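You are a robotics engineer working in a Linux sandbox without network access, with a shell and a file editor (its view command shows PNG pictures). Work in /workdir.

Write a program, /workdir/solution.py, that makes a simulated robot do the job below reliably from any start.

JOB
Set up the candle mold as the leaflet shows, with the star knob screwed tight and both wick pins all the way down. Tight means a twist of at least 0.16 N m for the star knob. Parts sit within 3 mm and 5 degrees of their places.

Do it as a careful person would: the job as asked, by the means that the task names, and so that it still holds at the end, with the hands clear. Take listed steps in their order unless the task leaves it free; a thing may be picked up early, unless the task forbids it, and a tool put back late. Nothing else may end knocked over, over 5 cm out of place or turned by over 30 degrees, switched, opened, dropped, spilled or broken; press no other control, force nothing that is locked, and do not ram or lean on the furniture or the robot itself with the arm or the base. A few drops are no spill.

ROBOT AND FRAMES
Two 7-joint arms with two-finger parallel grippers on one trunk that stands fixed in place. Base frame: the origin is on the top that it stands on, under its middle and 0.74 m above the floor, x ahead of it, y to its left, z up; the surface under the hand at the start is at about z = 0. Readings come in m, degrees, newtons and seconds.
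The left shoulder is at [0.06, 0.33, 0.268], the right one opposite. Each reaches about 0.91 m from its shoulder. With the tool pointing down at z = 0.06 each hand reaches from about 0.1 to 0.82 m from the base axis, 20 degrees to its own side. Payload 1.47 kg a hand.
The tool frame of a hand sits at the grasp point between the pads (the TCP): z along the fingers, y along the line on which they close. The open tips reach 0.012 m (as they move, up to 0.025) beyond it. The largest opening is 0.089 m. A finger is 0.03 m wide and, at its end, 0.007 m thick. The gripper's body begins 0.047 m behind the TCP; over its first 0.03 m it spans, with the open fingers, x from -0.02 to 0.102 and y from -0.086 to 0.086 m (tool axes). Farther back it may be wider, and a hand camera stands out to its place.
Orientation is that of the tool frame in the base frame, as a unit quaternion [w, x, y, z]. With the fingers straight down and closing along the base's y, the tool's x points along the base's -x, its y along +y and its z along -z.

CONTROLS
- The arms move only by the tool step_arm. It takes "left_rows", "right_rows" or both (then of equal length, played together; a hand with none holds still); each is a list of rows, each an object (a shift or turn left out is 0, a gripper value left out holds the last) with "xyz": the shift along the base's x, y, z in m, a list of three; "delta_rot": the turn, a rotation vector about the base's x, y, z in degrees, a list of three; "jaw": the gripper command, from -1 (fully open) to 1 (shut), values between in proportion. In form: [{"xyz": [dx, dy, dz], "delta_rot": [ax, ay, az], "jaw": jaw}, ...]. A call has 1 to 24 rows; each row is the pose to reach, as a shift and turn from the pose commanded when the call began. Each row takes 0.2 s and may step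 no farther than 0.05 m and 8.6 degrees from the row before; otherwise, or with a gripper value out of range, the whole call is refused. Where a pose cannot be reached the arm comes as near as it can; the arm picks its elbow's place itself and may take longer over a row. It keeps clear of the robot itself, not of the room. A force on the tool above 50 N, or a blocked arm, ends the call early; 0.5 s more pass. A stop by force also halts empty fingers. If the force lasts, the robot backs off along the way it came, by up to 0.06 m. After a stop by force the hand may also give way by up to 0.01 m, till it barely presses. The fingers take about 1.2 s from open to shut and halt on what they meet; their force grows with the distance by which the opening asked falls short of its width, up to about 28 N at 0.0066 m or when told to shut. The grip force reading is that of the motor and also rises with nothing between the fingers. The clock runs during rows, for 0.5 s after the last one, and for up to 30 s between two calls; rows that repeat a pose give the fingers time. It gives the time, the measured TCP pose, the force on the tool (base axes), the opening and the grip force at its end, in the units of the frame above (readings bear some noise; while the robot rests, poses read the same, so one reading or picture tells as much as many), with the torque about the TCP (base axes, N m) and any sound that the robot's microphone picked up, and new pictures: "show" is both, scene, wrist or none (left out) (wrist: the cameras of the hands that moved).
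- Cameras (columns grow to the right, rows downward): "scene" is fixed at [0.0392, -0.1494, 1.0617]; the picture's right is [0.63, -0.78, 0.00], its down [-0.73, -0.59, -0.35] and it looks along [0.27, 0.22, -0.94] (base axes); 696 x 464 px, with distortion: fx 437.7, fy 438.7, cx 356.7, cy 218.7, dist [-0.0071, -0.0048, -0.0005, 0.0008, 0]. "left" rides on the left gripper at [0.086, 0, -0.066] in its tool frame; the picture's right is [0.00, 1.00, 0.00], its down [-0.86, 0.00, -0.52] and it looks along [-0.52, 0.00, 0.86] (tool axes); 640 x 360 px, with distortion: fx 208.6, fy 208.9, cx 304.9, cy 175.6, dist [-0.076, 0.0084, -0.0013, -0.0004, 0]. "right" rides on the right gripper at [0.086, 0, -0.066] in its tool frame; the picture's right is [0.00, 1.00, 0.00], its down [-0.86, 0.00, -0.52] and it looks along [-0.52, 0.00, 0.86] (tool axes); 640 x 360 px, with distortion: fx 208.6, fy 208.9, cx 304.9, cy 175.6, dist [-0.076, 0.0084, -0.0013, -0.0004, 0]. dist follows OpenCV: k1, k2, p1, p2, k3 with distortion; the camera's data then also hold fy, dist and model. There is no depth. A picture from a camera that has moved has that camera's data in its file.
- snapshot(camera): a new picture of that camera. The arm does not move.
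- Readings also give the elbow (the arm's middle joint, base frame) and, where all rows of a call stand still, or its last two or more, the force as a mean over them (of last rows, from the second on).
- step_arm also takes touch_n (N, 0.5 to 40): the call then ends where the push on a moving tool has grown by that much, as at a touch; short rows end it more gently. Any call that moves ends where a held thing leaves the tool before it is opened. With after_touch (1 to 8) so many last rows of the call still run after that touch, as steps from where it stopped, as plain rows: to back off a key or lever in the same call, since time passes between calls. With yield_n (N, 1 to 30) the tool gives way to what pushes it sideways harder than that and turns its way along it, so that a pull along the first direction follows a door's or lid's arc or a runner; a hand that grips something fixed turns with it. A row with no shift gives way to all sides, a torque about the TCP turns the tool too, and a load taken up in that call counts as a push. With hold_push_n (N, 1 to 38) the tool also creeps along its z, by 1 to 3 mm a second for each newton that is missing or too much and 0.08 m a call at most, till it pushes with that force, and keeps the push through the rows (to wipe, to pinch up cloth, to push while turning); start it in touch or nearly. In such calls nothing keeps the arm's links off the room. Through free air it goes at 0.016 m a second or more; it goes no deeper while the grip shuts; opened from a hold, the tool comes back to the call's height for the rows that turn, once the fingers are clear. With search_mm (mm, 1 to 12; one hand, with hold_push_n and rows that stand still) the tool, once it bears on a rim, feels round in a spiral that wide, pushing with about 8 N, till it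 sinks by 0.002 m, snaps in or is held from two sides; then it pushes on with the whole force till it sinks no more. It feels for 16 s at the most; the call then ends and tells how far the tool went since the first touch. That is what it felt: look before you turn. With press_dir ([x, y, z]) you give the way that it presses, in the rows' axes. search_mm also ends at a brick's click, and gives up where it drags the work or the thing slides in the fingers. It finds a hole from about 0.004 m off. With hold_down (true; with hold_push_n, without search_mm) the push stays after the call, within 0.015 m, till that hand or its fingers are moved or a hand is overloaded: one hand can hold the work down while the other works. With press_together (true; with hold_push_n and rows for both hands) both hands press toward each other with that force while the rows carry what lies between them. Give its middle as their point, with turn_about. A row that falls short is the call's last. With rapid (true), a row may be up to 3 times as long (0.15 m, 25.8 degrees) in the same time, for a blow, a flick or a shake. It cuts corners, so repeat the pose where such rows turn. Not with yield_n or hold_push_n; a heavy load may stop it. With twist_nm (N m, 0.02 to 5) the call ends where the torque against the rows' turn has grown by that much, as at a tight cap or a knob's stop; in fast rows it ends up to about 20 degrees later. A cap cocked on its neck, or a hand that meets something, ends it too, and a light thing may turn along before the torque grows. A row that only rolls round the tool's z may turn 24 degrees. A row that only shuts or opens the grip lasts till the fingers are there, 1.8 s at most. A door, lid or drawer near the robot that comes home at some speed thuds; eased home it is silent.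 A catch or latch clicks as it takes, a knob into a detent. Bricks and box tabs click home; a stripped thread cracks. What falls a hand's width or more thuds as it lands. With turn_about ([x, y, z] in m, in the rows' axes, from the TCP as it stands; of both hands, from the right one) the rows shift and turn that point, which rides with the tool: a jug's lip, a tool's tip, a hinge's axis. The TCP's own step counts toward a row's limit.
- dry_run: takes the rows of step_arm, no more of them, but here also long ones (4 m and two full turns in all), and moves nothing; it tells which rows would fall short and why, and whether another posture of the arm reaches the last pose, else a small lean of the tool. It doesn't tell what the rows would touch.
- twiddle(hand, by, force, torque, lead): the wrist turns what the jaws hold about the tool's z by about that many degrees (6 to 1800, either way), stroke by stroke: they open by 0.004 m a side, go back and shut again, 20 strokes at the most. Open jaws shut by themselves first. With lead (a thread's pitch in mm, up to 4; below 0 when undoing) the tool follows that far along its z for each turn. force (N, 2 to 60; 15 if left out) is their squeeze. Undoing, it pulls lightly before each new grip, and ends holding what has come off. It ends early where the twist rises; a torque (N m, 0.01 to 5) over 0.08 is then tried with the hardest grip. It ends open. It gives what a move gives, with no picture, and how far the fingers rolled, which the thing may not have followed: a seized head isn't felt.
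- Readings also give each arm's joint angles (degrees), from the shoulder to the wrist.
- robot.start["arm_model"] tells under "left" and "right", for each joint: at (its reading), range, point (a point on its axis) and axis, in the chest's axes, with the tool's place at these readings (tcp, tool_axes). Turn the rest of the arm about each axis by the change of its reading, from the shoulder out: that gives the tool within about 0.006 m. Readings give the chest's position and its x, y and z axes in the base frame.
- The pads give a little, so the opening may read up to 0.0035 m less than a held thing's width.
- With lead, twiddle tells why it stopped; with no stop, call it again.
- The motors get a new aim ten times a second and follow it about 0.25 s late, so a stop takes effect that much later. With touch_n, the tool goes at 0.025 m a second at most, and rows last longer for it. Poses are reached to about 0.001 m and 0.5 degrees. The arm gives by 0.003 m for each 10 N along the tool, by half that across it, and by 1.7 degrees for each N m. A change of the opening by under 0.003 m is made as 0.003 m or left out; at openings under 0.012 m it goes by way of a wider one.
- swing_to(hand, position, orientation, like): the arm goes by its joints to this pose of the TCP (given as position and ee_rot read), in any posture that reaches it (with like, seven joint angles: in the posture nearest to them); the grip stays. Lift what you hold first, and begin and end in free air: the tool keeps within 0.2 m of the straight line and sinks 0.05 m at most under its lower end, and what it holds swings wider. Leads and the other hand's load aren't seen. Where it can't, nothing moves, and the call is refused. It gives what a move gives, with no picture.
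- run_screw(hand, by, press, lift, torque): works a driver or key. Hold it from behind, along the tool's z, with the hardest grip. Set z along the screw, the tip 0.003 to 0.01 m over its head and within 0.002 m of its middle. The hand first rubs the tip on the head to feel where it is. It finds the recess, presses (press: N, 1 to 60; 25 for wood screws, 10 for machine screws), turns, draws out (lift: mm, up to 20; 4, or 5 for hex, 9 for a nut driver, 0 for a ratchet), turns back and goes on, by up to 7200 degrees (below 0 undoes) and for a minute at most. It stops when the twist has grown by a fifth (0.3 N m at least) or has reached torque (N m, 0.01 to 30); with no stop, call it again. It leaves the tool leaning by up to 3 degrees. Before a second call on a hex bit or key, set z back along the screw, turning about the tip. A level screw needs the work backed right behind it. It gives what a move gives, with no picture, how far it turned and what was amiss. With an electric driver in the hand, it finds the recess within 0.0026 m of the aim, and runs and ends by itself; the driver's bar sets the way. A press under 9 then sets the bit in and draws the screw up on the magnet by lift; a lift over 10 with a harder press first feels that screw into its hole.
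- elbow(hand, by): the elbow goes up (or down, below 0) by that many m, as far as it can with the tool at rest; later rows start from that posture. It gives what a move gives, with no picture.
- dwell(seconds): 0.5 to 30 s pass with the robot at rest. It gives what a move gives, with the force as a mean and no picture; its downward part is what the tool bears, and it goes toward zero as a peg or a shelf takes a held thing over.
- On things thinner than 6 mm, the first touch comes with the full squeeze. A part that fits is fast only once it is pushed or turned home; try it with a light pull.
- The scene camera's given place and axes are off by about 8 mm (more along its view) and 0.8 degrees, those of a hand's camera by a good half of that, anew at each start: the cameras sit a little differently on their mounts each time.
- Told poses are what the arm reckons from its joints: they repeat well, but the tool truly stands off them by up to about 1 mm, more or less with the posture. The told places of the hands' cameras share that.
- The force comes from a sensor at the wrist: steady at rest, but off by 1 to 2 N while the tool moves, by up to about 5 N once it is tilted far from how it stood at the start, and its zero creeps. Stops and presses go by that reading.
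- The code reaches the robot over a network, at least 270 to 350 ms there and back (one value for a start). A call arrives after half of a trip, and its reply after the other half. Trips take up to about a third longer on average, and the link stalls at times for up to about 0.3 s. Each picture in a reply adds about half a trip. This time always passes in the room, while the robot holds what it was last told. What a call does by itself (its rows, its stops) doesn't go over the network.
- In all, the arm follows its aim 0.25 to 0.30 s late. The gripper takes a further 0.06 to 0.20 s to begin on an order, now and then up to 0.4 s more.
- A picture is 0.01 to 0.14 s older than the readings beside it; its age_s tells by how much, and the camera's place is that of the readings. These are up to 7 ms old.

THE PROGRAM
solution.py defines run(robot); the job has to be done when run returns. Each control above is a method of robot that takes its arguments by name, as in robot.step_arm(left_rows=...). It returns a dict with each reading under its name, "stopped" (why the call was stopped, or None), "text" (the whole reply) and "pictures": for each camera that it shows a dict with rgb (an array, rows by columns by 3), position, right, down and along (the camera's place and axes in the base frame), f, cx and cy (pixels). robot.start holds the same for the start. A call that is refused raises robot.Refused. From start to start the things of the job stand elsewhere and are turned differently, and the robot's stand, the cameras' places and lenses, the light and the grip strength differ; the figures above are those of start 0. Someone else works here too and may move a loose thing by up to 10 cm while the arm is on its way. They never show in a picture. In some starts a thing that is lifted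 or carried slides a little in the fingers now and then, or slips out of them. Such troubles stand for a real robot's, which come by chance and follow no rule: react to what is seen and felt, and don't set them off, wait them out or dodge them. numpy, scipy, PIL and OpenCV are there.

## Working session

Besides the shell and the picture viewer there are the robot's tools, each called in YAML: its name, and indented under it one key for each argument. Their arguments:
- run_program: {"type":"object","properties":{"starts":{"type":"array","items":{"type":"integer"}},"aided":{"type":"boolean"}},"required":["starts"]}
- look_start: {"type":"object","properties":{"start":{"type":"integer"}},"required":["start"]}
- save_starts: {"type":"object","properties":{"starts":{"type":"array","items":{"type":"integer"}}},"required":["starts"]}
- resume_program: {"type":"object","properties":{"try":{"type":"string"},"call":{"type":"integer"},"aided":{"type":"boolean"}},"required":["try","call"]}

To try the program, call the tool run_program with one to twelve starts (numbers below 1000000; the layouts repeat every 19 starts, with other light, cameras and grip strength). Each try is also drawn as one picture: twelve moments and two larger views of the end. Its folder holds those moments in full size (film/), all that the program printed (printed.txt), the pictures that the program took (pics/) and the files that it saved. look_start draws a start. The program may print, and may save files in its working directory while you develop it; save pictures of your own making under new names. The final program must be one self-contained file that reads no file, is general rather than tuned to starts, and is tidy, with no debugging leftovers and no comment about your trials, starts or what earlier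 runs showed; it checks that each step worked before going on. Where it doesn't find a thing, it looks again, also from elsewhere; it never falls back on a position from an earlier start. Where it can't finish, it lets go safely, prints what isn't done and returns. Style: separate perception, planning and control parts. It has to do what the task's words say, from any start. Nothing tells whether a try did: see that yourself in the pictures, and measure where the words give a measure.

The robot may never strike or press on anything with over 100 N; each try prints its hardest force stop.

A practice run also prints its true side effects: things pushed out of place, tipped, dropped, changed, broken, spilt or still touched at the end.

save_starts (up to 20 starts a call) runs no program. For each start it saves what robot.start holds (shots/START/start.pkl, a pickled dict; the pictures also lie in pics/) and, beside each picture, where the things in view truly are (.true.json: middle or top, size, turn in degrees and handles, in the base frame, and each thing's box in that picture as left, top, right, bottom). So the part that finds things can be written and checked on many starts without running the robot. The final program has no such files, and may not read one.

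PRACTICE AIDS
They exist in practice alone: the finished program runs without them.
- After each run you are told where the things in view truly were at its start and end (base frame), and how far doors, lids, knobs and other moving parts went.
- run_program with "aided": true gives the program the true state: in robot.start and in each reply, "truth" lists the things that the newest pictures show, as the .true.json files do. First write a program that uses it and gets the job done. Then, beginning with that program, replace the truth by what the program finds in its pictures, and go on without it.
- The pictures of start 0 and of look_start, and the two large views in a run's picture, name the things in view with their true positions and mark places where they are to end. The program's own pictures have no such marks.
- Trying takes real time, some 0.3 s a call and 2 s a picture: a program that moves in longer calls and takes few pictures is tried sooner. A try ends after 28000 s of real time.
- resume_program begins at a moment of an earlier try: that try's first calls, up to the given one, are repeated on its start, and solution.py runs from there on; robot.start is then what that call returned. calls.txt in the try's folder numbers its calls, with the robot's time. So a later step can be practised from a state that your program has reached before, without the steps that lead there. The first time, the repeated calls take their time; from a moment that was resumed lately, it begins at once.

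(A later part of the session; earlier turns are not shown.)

```bash
cd /workdir/dev; wc -l src/*; cat src/00_head.py src/10_parts.py src/15_hand.py
```

```text
   174 src/00_head.py
   165 src/10_parts.py
    18 src/15_hand.py
   266 src/20_perception.py
   359 src/25_scene.py
   282 src/30_planning.py
   158 src/35_grasps.py
   176 src/38_planner.py
   162 src/40_control.py
   329 src/50_job.py
  2089 total
"""Sets up the two-cavity candle mold: seals, tubes, yoke, star knob, wick pins.

The file has five parts: geometry and the parts' shapes, perception, planning, control, and the job.
Poses are 4 x 4 matrices in the base frame; lengths are in m and angles in degrees.
"""
import heapq
import itertools
from collections import Counter
from dataclasses import dataclass, field, replace
from functools import cache, partial

import cv2
import numpy as np
from scipy.linalg import block_diag
from scipy.ndimage import median_filter, minimum_filter
from scipy.spatial.distance import cdist
from scipy.spatial.transform import Rotation

SIDES = ("left", "right")
OTHER = {"left": "right", "right": "left"}
OUTWARD = {"left": 1, "right": -1}
UP = np.array([0.0, 0.0, 1.0])


class Trouble(Exception):
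    """A step did not work as planned; the job looks again and tries anew."""


class Barred(Trouble):
    """The arm has no way to a posture, or the robot refused it."""


class Stuck(Trouble):
    """No plan was found for the scene as it is known."""


class Moved(Trouble):
    """A thing is not where the plan had it."""


# ======================================================================================================
# Geometry
# ======================================================================================================

def frame(rotation=None, origin=(0.0, 0.0, 0.0)):
    pose = np.eye(4)
    if rotation is not None:
        pose[:3, :3] = rotation
    pose[:3, 3] = origin
    return pose


def shift(x=0.0, y=0.0, z=0.0):
    return frame(None, (x, y, z))


def spin(axis, degrees):
    """Turn about axis "x", "y" or "z"; an array of angles gives an array of poses."""
    angle = np.radians(np.asarray(degrees, float))
    i, j = {"x": (1, 2), "y": (2, 0), "z": (0, 1)}[axis]
    pose = np.zeros(angle.shape + (4, 4)) + np.eye(4)
    pose[..., i, i] = pose[..., j, j] = np.cos(angle)
    pose[..., j, i] = np.sin(angle)
    pose[..., i, j] = -pose[..., j, i]
    return pose


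def invert(pose):
    return frame(pose[:3, :3].T, -pose[:3, :3].T @ pose[:3, 3])


def carry(pose, points):
    """Points given in a frame (or in each of many frames), in that frame's parent."""
    return np.asarray(points) @ np.swapaxes(pose[..., :3, :3], -1, -2) + (
        pose[:3, 3] if pose.ndim == 2 else pose[..., None, :3, 3])


def unit(vectors):
    return vectors / (np.linalg.norm(vectors, axis=-1, keepdims=True) + 1e-12)


def moved(pose, by):
    return frame(pose[:3, :3], pose[:3, 3] + by)


def nudged(pose, by, pivot):
    """The pose shifted by by[:3] and turned about the pivot by the rotation vector by[3:] (radians)."""
    return frame(Rotation.from_rotvec(by[3:]).as_matrix(), pivot + by[:3]) @ moved(pose, -pivot)


def difference(start, end):
    """The shift and the rotation vector, both in the parent's axes, that lead from start to end."""
    turn = Rotation.from_matrix(end[:3, :3] @ start[:3, :3].T).as_rotvec(degrees=True)
    return end[:3, 3] - start[:3, 3], turn


def between(start, end, step, turn_step):
    """Poses on the straight way from start to end, without start."""
    way, turn = difference(start, end)
    count = int(np.ceil(max(np.linalg.norm(way) / step, np.linalg.norm(turn) / turn_step, 1e-6)))
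    return [frame(Rotation.from_rotvec(turn * t, degrees=True).as_matrix() @ start[:3, :3], start[:3, 3] + way * t)
            for t in np.arange(1, count + 1) / count]


def angle_between(a, b):
    return float(np.degrees(np.arctan2(np.linalg.norm(np.cross(a, b)), np.dot(a, b))))


def bearing(vector):
    return float(np.degrees(np.arctan2(vector[1], vector[0])))


def heading(pose):
    return bearing(pose[:3, 0])


def ramp(values, low, high):
    return np.clip((values - low) / (high - low), 0, 1)


def ring(radius, count, z=0.0):
    angle = np.arange(count) * 2 * np.pi / count
    return np.stack([radius * np.cos(angle), radius * np.sin(angle), np.full(count, z)], 1)


def lattice(xs, ys, zs):
    return np.array(list(itertools.product(xs, ys, zs)), float)


@dataclass
class Solid:
    """A box, or a drum about its own z, for collision checks."""
    pose: np.ndarray
    half: np.ndarray
    round: bool = False

    def at(self, pose):
        return Solid(pose @ self.pose, self.half, self.round)

    def distance(self, points):
        local = (points - self.pose[:3, 3]) @ self.pose[:3, :3]
        if self.round:
            out = np.stack([np.hypot(local[..., 0], local[..., 1]), np.abs(local[..., 2])], -1) - self.half[1:]
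        else:
            out = np.abs(local) - self.half
        return np.linalg.norm(np.maximum(out, 0), axis=-1) + np.minimum(out.max(-1), 0)

    def blocks(self, eye, points):
        """Which points are hidden from the eye by this solid."""
        start = self.pose[:3, :3].T @ (eye - self.pose[:3, 3])[:, None]
        ray = self.pose[:3, :3].T @ (points - eye).T + 1e-12
        through, half = -start / ray, np.abs(self.half[:, None] / ray)
        enter, leave = (through - half).max(0), (through + half).min(0)
        if self.round:
            square = ray[0] ** 2 + ray[1] ** 2
            through = -(start[0] * ray[0] + start[1] * ray[1]) / square
            half = np.sqrt(np.maximum(through ** 2 - (start[0] ** 2 + start[1] ** 2 - self.half[0] ** 2) / square, 0))
            enter, leave = np.maximum(enter, through - half), np.minimum(leave, through + half)
        return np.maximum(enter, 0) < np.minimum(leave, 1 - 0.001 / np.linalg.norm(ray, axis=0))

    def surface(self):
        """Points spread over the solid's outline."""
        xs, ys, zs = (np.linspace(-h, h, int(2 * h / 0.015) + 2) for h in self.half)
        local = np.vstack([ring(self.half[0], 8, z) for z in zs]) if self.round else lattice(xs, ys, zs)
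        return carry(self.pose, local)


def box(length, width, bottom, top, x=0.0, y=0.0):
    return Solid(shift(x, y, (bottom + top) / 2), np.array([length, width, top - bottom]) / 2)


def drum(radius, bottom, top):
    return Solid(shift(z=(bottom + top) / 2), np.array([radius, radius, (top - bottom) / 2]), True)



# ======================================================================================================
# The kit. Each part has its origin under its middle and its z upward as it sits in the finished mold.
# ======================================================================================================

PLATE = (0.170, 0.076, 0.012)
CAVITY_X, RECESS_RADIUS, RECESS_FLOOR = 0.045, 0.026, 0.010
POST_RADIUS, POST_TOP = 0.004, 0.124
FLANGE_RADIUS, FLANGE_TOP, PLUG_RADIUS, SEAL_TOP = 0.025, 0.010, 0.0215, 0.018
TUBE_RADIUS, BORE_RADIUS, TUBE_LENGTH = 0.0244, 0.0219, 0.0848
YOKE, BOSS_HEIGHT = (0.146, 0.020, 0.018), 0.006
HUB_RADIUS, HUB_TOP, STAR_RADIUS, STAR_FLATS, KNOB_TOP = 0.008, 0.011, 0.018, 0.032, 0.023
SHAFT_RADIUS, HEAD_RADIUS, HEAD_BOTTOM, PIN_TOP = 0.002, 0.007, 0.096, 0.118
THREAD_PITCH_MM, TIGHT_TWIST = 1.25, 0.22
BOARD = (0.170, 0.190, 0.009)
HOLDER_RADIUS, HOLDER_TOP, PIN_IN_HOLDER = 0.016, 0.049, 0.011
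LEAFLET_WIDTH, LEAFLET_LENGTH, LEAFLET_LEAN, LEAFLET_DEPTH = 0.420, 0.297, 27.0, 0.193

TUBE_SEAT = RECESS_FLOOR + FLANGE_TOP
YOKE_TOP = TUBE_SEAT + TUBE_LENGTH + YOKE[2] - BOSS_HEIGHT
SEAT_HEIGHT = {"seal": RECESS_FLOOR, "tube": TUBE_SEAT, "yoke": YOKE_TOP - YOKE[2], "knob": YOKE_TOP,
               "pin": YOKE_TOP - HEAD_BOTTOM}
ENTRY_DEPTH = {"seal": PLATE[2] - RECESS_FLOOR, "tube": SEAL_TOP - FLANGE_TOP, "knob": POST_TOP - YOKE_TOP,
               "yoke": POST_TOP - YOKE_TOP + YOKE[2] - BOSS_HEIGHT, "pin": HEAD_BOTTOM}

SOLIDS = {
    "base": [box(PLATE[0], PLATE[1], 0, PLATE[2]), drum(POST_RADIUS, 0, POST_TOP)],
    "seal": [drum(FLANGE_RADIUS, 0, FLANGE_TOP), drum(PLUG_RADIUS, FLANGE_TOP, SEAL_TOP)],
    "tube": [drum(TUBE_RADIUS, 0, TUBE_LENGTH)],
    "yoke": [box(YOKE[0], YOKE[1], 0, YOKE[2])],
    "knob": [drum(HUB_RADIUS, 0, HUB_TOP), drum(STAR_RADIUS, HUB_TOP, KNOB_TOP)],
    "pin": [drum(SHAFT_RADIUS, 0, HEAD_BOTTOM), drum(HEAD_RADIUS, HEAD_BOTTOM, PIN_TOP)],
    "board": [box(BOARD[0], BOARD[1], 0, BOARD[2])],
    "holder": [drum(HOLDER_RADIUS, 0, HOLDER_TOP)],
    "leaflet": [box(LEAFLET_WIDTH, 0.02, 0, LEAFLET_LENGTH + 0.006, y=0.008).at(spin("x", -LEAFLET_LEAN)),
                box(LEAFLET_WIDTH, 0.10, 0, 0.16, y=0.135), box(LEAFLET_WIDTH, LEAFLET_DEPTH, 0, 0.01, y=0.097)],
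}


def lathe(*profile, x=0.0, y=0.0):
    """Points on a round body with these (radius, height) corners."""
    return np.vstack([ring(radius, 36, z) for radius, z in profile]) + (x, y, 0)


def slab(length, width, corner, *heights, x=0.0):
    """Points round a rectangle with rounded corners, at each height."""
    arcs = carry(spin("z", 7.5), ring(corner, 24))
    outline = arcs + np.sign(arcs) * (length / 2 - corner, width / 2 - corner, 0)
    return np.vstack([outline + (x, 0, z) for z in heights])


def boss(x):
    """Points on one of the yoke's bosses: a chamfered disc with flat sides."""
    points = lathe((0.0198, 0), (0.0215, 0.002), (0.0215, BOSS_HEIGHT), x=x)
    half_width = np.where(points[:, 2] > 0, 0.0095, 0.008)
    points[:, 1] = np.clip(points[:, 1], -half_width, half_width)
    return points


def lobe(turn):
    """Points round one lobe of the star knob."""
    angle = np.arange(-18, 19, 4.0)
    radius = 0.0151 + 0.0026 * np.cos(np.radians(6 * angle))
    outline = np.vstack([radius[:, None] * spin("z", turn + angle)[:, :3, 0], np.zeros(3)])
    return np.vstack([outline + 0.0116 * UP, outline + 0.0224 * UP])


# Convex lumps, with their paints, whose joint outline is what a camera sees of a part.
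LUMPS = {
    "base": [("metal", lathe((POST_RADIUS, PLATE[2]), (POST_RADIUS, POST_TOP - 0.002), (0.0028, POST_TOP)))],
    "seal": [("red", lathe((0.024, 0), (FLANGE_RADIUS, 0.001), (FLANGE_RADIUS, FLANGE_TOP))),
             ("red", lathe((PLUG_RADIUS, FLANGE_TOP), (PLUG_RADIUS, 0.014), (0.0198, SEAL_TOP)))],
    "tube": [("metal", lathe((TUBE_RADIUS, 0), (TUBE_RADIUS, TUBE_LENGTH)))],
    "yoke": [("yellow", slab(YOKE[0], YOKE[1], 0.005, BOSS_HEIGHT, YOKE[2]))]
    + [("yellow", boss(x)) for x in (-CAVITY_X, CAVITY_X)],
    "knob": [("slate", lathe((HUB_RADIUS, 0), (HUB_RADIUS, HUB_TOP))),
             ("slate", lathe((0.0136, 0.0116), (0.0136, 0.0224)))] + [("slate", lobe(60 * k)) for k in range(6)],
    "pin": [("metal", lathe((0.001, 0), (SHAFT_RADIUS, 0.002), (SHAFT_RADIUS, HEAD_BOTTOM))),
            ("blue", lathe((0.006, HEAD_BOTTOM), (HEAD_RADIUS, 0.097), (HEAD_RADIUS, 0.116), (0.0053, PIN_TOP)))],
    "board": [("not mat", slab(BOARD[0], BOARD[1], 0.010, 0, BOARD[2]))],
    "holder": [("not mat", lathe((HOLDER_RADIUS, 0), (HOLDER_RADIUS, HOLDER_TOP)))],
    "leaflet": [("pale", carry(spin("x", 90 - LEAFLET_LEAN) @ shift(y=LEAFLET_LENGTH / 2),
                               slab(LEAFLET_WIDTH, LEAFLET_LENGTH, 0.001, 0)))],
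}

# Rims of flat faces that are brighter than what lies beyond: (points, face up 1 or down -1, outer 1 or hole -1).
RIMS = {
    "base": [(slab(PLATE[0], PLATE[1], 0.010, PLATE[2]), 1, 1)]
    + [(lathe((RECESS_RADIUS, PLATE[2]), x=x), 1, -1) for x in (-CAVITY_X, CAVITY_X)],
    "seal": [(lathe((0.005, SEAL_TOP)), 1, -1)],
    "tube": [(lathe((radius, z)), face, side) for radius, side in ((TUBE_RADIUS, 1), (BORE_RADIUS, -1))
             for z, face in ((0, -1), (TUBE_LENGTH, 1))],
    "yoke": [(lathe((radius, z), x=x), face, -1)
             for x, radius, bottom in ((-CAVITY_X, 0.0023, 0), (0, 0.0043, BOSS_HEIGHT), (CAVITY_X, 0.0023, 0))
             for z, face in ((bottom, -1), (YOKE[2], 1))],
}

# Lines along faces that no step or hole crosses: (points, the face's normal).
PLAIN = {"yoke": [(lattice(np.arange(-0.069, 0.0695, 0.001), (y,), (z,)), normal) for side in (-1, 1)
                  for y, z, normal in ((0.0065 * side, YOKE[2], UP), (YOKE[1] / 2 * side, 0.012, (0, side, 0)))]}


def seat_of(kind, end):
    """A part's pose on the base, at its end -1 or 1, or (0) on the post."""
    return shift(end * CAVITY_X, 0, SEAT_HEIGHT[kind])


def spread(shifts, turns):
    """The covariance of a pose from its deviations along (m) and about (degrees) three axes."""
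    return np.diag(np.r_[np.broadcast_to(shifts, 3), np.radians(np.broadcast_to(turns, 3))] ** 2)


def spread_about(joint, shifts, turns, middle):
    """The same for deviations along and about a joint's axes, for a body whose middle lies elsewhere."""
    axes = joint[:3, :3]
    lever = np.block([[axes, np.cross(axes.T, middle - joint[:3, 3]).T], [np.zeros((3, 3)), axes]])
    return lever @ spread(shifts, turns) @ lever.T


def twins_of(kind, step=12, any_turn=False):
    """Motions that leave a part looking the same; round parts, or on request all, turn in these steps."""
    periods = {} if any_turn else {"base": 180, "board": 90, "leaflet": 360, "yoke": 180, "knob": 60}
    turns = spin("z", np.arange(0, 360, periods.get(kind, step)))
    if kind == "tube":
        return np.concatenate([turns, shift(z=TUBE_LENGTH) @ spin("x", 180) @ turns])
    return turns


def nearest_twin(kind, pose, like, any_turn=False):
    """Of the poses in which a part looks the same, the one that is turned most like another."""
    twins = pose @ twins_of(kind, 0.5, any_turn)
    return twins[(twins[:, :3, :3] * like[:3, :3]).sum((1, 2)).argmax()]


@dataclass(eq=False)
class Thing:
    """A thing with its pose, the doubt about that pose, and the parts fitted to it (posed in its own frame)."""
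    kind: str
    pose: np.ndarray
    doubt: np.ndarray = field(default_factory=lambda: spread(0.01, 10))
    fitted: list = field(default_factory=list)

    def members(self):
        return [(self.kind, self.pose)] + [(part.kind, self.pose @ part.pose) for part in self.fitted]

    def solids(self):
        return [solid.at(pose) for kind, pose in self.members() for solid in SOLIDS[kind]]

    def points(self):
        return carry(self.pose, np.vstack([points for _, points in LUMPS[self.kind]]))

    def gap_to(self, pose):
        """How far the thing's points lie from where they would be in that pose, at the most."""
        own = np.vstack([points for _, points in LUMPS[self.kind]])
        return np.linalg.norm(carry(nearest_twin(self.kind, pose, self.pose), own) - self.points(), axis=1).max()

    @property
    def middle(self):
        points = self.points()
        return (points.min(0) + points.max(0)) / 2

    @property
    def tilt(self):
        return angle_between(self.pose[:3, 2], UP)


FULL_OPENING = 0.0889
MAST = [drum(0.055, 0, 0.09), box(0.19, 0.06, 0, 0.125, x=-0.03),
        drum(0.04, 0, 0.95).at(shift(0.016, 0, 0) @ spin("y", -13.7))]


def tip_reach(opening):
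    """How far the fingertips stand beyond the TCP."""
    return float(np.sqrt(0.055 ** 2 - (opening / 2 - 0.009) ** 2) - 0.030)


def hand_solids(opening):
    """The parts of a hand that stand in its camera's view, in the tool frame."""
    pad, tip = opening / 2, tip_reach(opening)
    fingers = [box(0.032, width, tip - back, tip - front, y=side * (pad + width / 2)) for side in (-1, 1)
               for width, front, back in ((0.008, -0.001, 0.02), (0.015, 0.008, 0.05), (0.04, 0.03, 0.1))]
    return fingers + [box(0.054, 0.12, -0.12, -0.044)]
```

```bash
cd /workdir/dev; cat src/20_perception.py
```

```text
# ======================================================================================================
# Perception
# ======================================================================================================

MAT_COLOUR = np.array([0.62, 1.0, 0.955], np.float32)
MOUNT_DOUBT = spread(0.005, 0.6)
PROBE_STEP = 0.5
TIP_OVERHANG = 0.6


def paint_match(paint, colours):
    """How well colours, scaled so that the mat has MAT_COLOUR, match a paint (the last is "mat"): from 0 to 1."""
    if paint.startswith("not "):
        return 1 - paint_match(paint[4:], colours)
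    red, green, blue = np.moveaxis(colours, -1, 0)
    top = np.maximum(np.maximum(red, green), blue) + 0.08
    cool, warm = (green - red) / top, (green - blue) / top
    if paint == "red":
        return ramp(cool, -0.25, -0.45) * ramp(warm, 0.25, 0.15)
    if paint == "yellow":
        return ramp(warm, 0.2, 0.35) * ramp(cool, -0.45, -0.3)
    if paint == "blue":
        return ramp(warm, -0.1, -0.22) * ramp(cool, 0.1, 0.2)
    if paint == "pale":
        return ramp(top, 1.1, 1.4) * ramp(cool, 0.22, 0.12) * ramp(warm - cool, 0.2, 0.1)
    if paint == "slate":
        bluish = ramp(warm - cool, 0.03, -0.05) * ramp(top, 1.6, 1.3) * ramp(warm, -0.3, -0.2)
        black = np.maximum(ramp(top, 0.55, 0.4) * ramp(warm - cool, 0.2, 0.1), ramp(top, 0.36, 0.26))
        return ramp(cool, 0.26, 0.18) * np.maximum(bluish, black)
    if paint == "dark":
        return ramp(top, 0.9, 0.6) * ramp(cool, 0.26, 0.18)
    return ramp(cool, 0.12, 0.26) * ramp(warm, -0.2, -0.1)


@dataclass(eq=False)
class Mount:
    """A hand camera's given place in the tool frame, and the correction of its pose with the doubt about that."""
    place: np.ndarray
    pose: np.ndarray = field(default_factory=frame)
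    doubt: np.ndarray = field(default_factory=MOUNT_DOUBT.copy)


class View:
    """One picture of a hand's camera."""

    def __init__(self, picture, mount, tool, opening):
        self.mount = mount
        self.given = frame(np.array([picture[axis] for axis in ("right", "down", "along")]).T, carry(tool, mount.place))
        self.focal = np.array([picture["f"], picture.get("fy", picture["f"])])
        self.centre = np.array([picture["cx"], picture["cy"]])
        self.lens = picture.get("dist", [0.0] * 5)
        self.hand = [solid.at(tool) for solid in hand_solids(opening)]
        self.rgb = np.ascontiguousarray(picture["rgb"])
        sparse = self.rgb[::4, ::4].reshape(-1, 3).astype(np.float32)
        green = sparse[:, 1]
        mat = (green - sparse[:, 0] > 0.2 * (green + 10)) & (np.abs(green - sparse[:, 2]) < 0.25 * green)
        self.gain = MAT_COLOUR / np.median(sparse[mat], 0) if mat.mean() > 0.02 else np.float32(1 / 110)

    @property
    def camera(self):
        return self.given @ self.mount.pose

    def pixels(self, points):
        local = carry(invert(self.camera), points)
        x, y = np.clip(local[..., :2] / np.maximum(local[..., 2:], 1e-4), -4, 4).T
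        k1, k2, p1, p2, k3 = self.lens
        square = x * x + y * y
        scale = 1 + square * (k1 + square * (k2 + square * k3))
        return np.stack([x * scale + 2 * p1 * x * y + p2 * (square + 2 * x * x),
                         y * scale + 2 * p2 * x * y + p1 * (square + 2 * y * y)]).T * self.focal + self.centre

    def sees(self, points, solids):
        """Which points lie in the picture and are hidden neither by the hand nor by the solids."""
        pixels, eye = self.pixels(points), self.camera[:3, 3]
        seen = ((pixels > 3) & (pixels < np.array(self.rgb.shape[1::-1]) - 4)).all(1)
        if seen.any():
            sight = unit(points[seen].mean(0) - eye)
            width = np.arccos(np.clip((unit(points[seen] - eye) @ sight).min(), -1, 1))
            for solid in self.hand + solids:
                away, size = solid.pose[:3, 3] - eye, np.linalg.norm(solid.half)
                distance = np.linalg.norm(away)
                if size > distance or np.arccos(away @ sight / distance) < width + np.arcsin(size / distance):
                    seen[seen] = ~solid.blocks(eye, points[seen])
        return seen

    def colours(self, pixels):
        """The scaled colours at a two-dimensional array of pixels."""
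        return cv2.remap(self.rgb, pixels.astype(np.float32), None, cv2.INTER_LINEAR,
                         borderMode=cv2.BORDER_REPLICATE) * self.gain


def walk_round(corners, flat, spacing):
    """Evenly spaced places on a closed line: as points in space, their directions and points in the picture."""
    lengths = np.linalg.norm(np.roll(flat, -1, 0) - flat, axis=1) + 1e-9
    ends = np.cumsum(lengths)
    count = int(np.clip(ends[-1] / spacing, 8, 240))
    places = (np.arange(count) + 0.5) * ends[-1] / count
    side = np.searchsorted(ends, places)
    share = ((ends[side] - places) / lengths[side])[:, None]
    ahead = (side + 1) % len(corners)
    return (share * corners[side] + (1 - share) * corners[ahead], unit(corners[ahead] - corners[side]),
            share * flat[side] + (1 - share) * flat[ahead])


def contour(view, kind, pose):
    """The edges that a part shows: points, their directions, points on their inner side, and their paints."""
    to_camera, pixel = invert(view.camera), 1 / view.focal[0]
    hulls, edges = [], []

    def flatten(points):
        local = carry(to_camera, points)
        return local[:, :2] / np.maximum(local[:, 2:], 0.005)

    for paint, lump in LUMPS[kind]:
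        points = carry(pose, lump)
        flat = flatten(points)
        hull = cv2.convexHull(np.float32(flat * 1000), returnPoints=False)[:, 0]
        hulls.append((paint, points[hull], flat[hull]))
    for paint, corners, flat in hulls:
        points, directions, places = walk_round(corners, flat, 2.5 * pixel)
        outer = np.ones(len(points), bool)
        for _, _, other in hulls:
            if other is not flat:
                outward = unit(np.roll(other, -1, 0) - other)[:, ::-1] * (1, -1)
                outer &= (places @ outward.T - (other * outward).sum(1)).max(1) > 0.5 * pixel
        edges.append((points[outer], directions[outer], 0 * points[outer] + corners.mean(0), [paint] * outer.sum()))
    for rim, face, side in RIMS.get(kind, []):
        corners = carry(pose, rim)
        if face * pose[:3, 2] @ unit(view.camera[:3, 3] - corners.mean(0)) > 0.2:
            points, directions, _ = walk_round(corners, flatten(corners), 2.5 * pixel)
            inner = points + 0.001 * side * np.cross(pose[:3, 2], directions)
            edges.append((points, directions, inner, ["rim"] * len(points)))
    return [np.concatenate(column) for column in zip(*edges)]


def find_edges(view, kind, pose, solids, reach):
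    """Looks for a part's edges within reach (pixels) of where its pose puts them.

    Returns the edge points, how each moves across its edge in the picture (pixels per m), how far off it
    was found, and how sure that is.
    """
    points, directions, inner, paints = contour(view, kind, pose)
    seen = view.sees(points, solids)
    if kind == "knob":  # Its edges do not show against the fingers, which are as dark.
        seen &= view.sees(points + 0.04 * unit(points - view.camera[:3, 3]), [])
    if seen.sum() < 4:
        return np.zeros((0, 3)), np.zeros((0, 3)), np.zeros(0), np.zeros(0)
    points, directions, inner, paints = points[seen], directions[seen], inner[seen], paints[seen]
    pixels = view.pixels(points)
    slopes = np.stack([view.pixels(points + 1e-5 * axis) - pixels for axis in np.eye(3)], -1) / 1e-5
    along = unit(np.einsum("nij,nj->ni", slopes, directions))
    normals = along[:, ::-1] * (1, -1)
    normals *= np.sign(np.einsum("ni,nij,nj->n", normals, slopes, points - inner))[:, None]
    steps = np.arange(-reach - 2, reach + 2.01, PROBE_STEP)
    probes = pixels[:, None] + steps[:, None] * normals[:, None]
    profile = sum(view.colours(probes + beside * along[:, None]) for beside in (-0.7, 0, 0.7)) / 3
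    change = profile[:, 5:-3] - profile[:, 3:-5]
    inside, outside, steps = profile[:, :-8], profile[:, 8:], steps[4:-4]
    strength = np.linalg.norm(change, axis=2)
    sure = 0.6 * ramp(strength, 0.04, 0.2)
    for paint in set(paints) - {"metal"}:
        rows = paints == paint
        if paint == "rim":
            strength[rows] = np.maximum(-change[rows].sum(2) / np.sqrt(3), 0)
            sure[rows] = ramp(strength[rows], 0.04, 0.3)
        else:
            sure[rows] = paint_match(paint, inside[rows]) * (1 - paint_match(paint, outside[rows]))
        if paint == "slate":  # Its dark sides take on the hue of what they mirror.
            light_in, light_out = inside[rows].max(2), outside[rows].max(2)
            sure[rows] = np.maximum(sure[rows], 0.7 * ramp(light_in, 0.6, 0.45) * ramp(light_out - light_in, 0.1, 0.3))
    peaks = (strength[:, 1:-1] >= strength[:, :-2]) & (strength[:, 1:-1] >= strength[:, 2:])
    merit = peaks * (np.sqrt(strength) * sure * np.exp(-0.7 * (steps / reach) ** 2))[:, 1:-1]
    rows, best = np.arange(len(points)), merit.argmax(1) + 1
    before, peak, after = (strength[rows, best + i] for i in (-1, 0, 1))
    offsets = steps[best] + PROBE_STEP * np.clip(0.5 * (after - before) / (2 * peak - before - after + 1e-6), -1, 1)
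    return points, np.einsum("ni,nij->nj", normals, slopes), offsets, sure[rows, best] * (merit.max(1) > 0)


def stripes(view, thing, solids):
    """How strongly narrow stripes cross the faces of a thing that should be plain, as a share of their brightness."""
    strongest = 0.0
    for line, normal in PLAIN.get(thing.kind, []):
        points = carry(thing.pose, line)
        facing = unit(view.camera[:3, 3] - points) @ thing.pose[:3, :3] @ normal > 0.5
        light = view.colours(view.pixels(points)[None])[0].sum(1) + 0.1
        contrast = np.abs(light / median_filter(light, 15) - 1)
        strongest = max(strongest, (contrast * minimum_filter(facing & view.sees(points, solids), 11)).max())
    return strongest


def fit(things, views, others, reaches, mounts=()):
    """Moves the things (and corrects the given camera mounts) till their edges match the views.

    Each pose starts from its doubt and ends with a smaller one. Returns for each thing the share of its edges
    that were confirmed, and how many edges it should show.
    """
    unknowns = list(things) + list(mounts)
    slot = {item: np.arange(6) + 6 * i for i, item in enumerate(unknowns)}
    prior = block_diag(*[np.linalg.inv(item.doubt) for item in unknowns])
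    total = np.zeros(len(prior))
    for reach in reaches:
        blocks = []
        pivots = {item: item.middle if item in things else np.zeros(3) for item in unknowns}
        members = [(thing, kind, pose, [solid.at(pose) for solid in SOLIDS[kind]])
                   for thing in list(things) + [other for other in others if other not in things]
                   for kind, pose in thing.members()]
        for view, (thing, kind, pose, own) in itertools.product(views, members):
            if thing in things:
                solids = [solid for member in members if member[3] is not own for solid in member[3]]
                points, slopes, offsets, sure = find_edges(view, kind, pose, solids, reach)
                jacobian, columns = np.hstack([slopes, np.cross(points - pivots[thing], slopes)]), slot[thing]
                if view.mount in mounts:
                    axes, eye = view.given[:3, :3], view.given[:3, 3]
                    jacobian = np.hstack([jacobian, -slopes @ axes, -np.cross(points - eye, slopes) @ axes])
                    columns = np.r_[columns, slot[view.mount]]
                blocks.append((thing, columns, jacobian, offsets, sure))
        step = np.zeros(len(prior))
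        for scale in np.array([0.6, 0.4, 0.25, 0.25]) * reach:
            normal, pull = prior.copy(), -prior @ total
            for _, columns, jacobian, offsets, sure in blocks:
                weights = sure / (1 + ((offsets - jacobian @ step[columns]) / max(scale, 0.6)) ** 2) ** 2
                # Blur makes all edges of a part seem a little too far out or in; that share is left aside.
                weighted = jacobian.T * weights
                weighted -= np.outer(weighted.sum(1), weights) / (weights.sum() + 12)
                normal[np.ix_(columns, columns)] += weighted @ jacobian
                pull[columns] += weighted @ offsets
            step = np.linalg.solve(normal, pull)
        total += step
        for item in unknowns:
            item.pose = nudged(item.pose, step[slot[item]], pivots[item])
    doubt, confirmed, shown = np.linalg.inv(normal), dict.fromkeys(things, 0.0), dict.fromkeys(things, 0)
    for item in unknowns:
        item.doubt = doubt[np.ix_(slot[item], slot[item])]
    for thing, columns, jacobian, offsets, sure in blocks:
        confirmed[thing] += sure @ np.exp(-(offsets - jacobian @ step[columns]) ** 2 / 2)
        shown[thing] += len(sure)
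    return [(confirmed[thing] / max(shown[thing], 1), shown[thing]) for thing in things]


def swivel_to_tip(view, pose, hinge):
    """A held pin's pose, turned about its head round the hinge till its tip is where the view shows it.

    The camera looks along the plane of that swivel, so only the end of the shaft tells of it.
    """
    head = carry(pose, (0, 0, HEAD_BOTTOM + 0.01))
    hinge = hinge * np.sign(np.cross(hinge, pose[:3, 2]) @ (head - view.camera[:3, 3]))
    poses = np.array([nudged(pose, np.r_[0, 0, 0, np.radians(angle) * hinge], head) for angle in np.arange(-14, 14, 0.1)])
    tips = view.pixels(poses[:, :3, 3])
    along, middle = unit(tips[-1] - tips[0]), tips[len(tips) // 2]
    places = (tips - middle) @ along
    steps = np.arange(places[0] - 12, places[-1] + 5, 0.25)
    beside = np.array([-3.5, 0, 3.5])[:, None, None] * along[::-1] * (1, -1)
    left, centre, right = view.colours(middle + steps[:, None] * along + beside)
    ridge = np.minimum(np.linalg.norm(centre - left, axis=1), np.linalg.norm(centre - right, axis=1))
    level = np.convolve(ridge, np.ones(8) / 8, "same")
    before = np.min([np.interp(places - back, steps, level) for back in range(2, 11)], 0)
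    fall = before / (np.interp(places + 2.5, steps, level) + 0.1)
    if fall.max() < 2:
        return pose
    rough = places[fall > 0.8 * fall.max()].mean()
    near = np.abs(steps - rough) < 3
    inner, outer = np.interp(rough + np.array([-3, 3]), steps, level)
    end = steps[near][0] + 0.25 * ramp(ridge[near], outer, inner).sum()
    return poses[np.abs(places + TIP_OVERHANG - end).argmin()]
```

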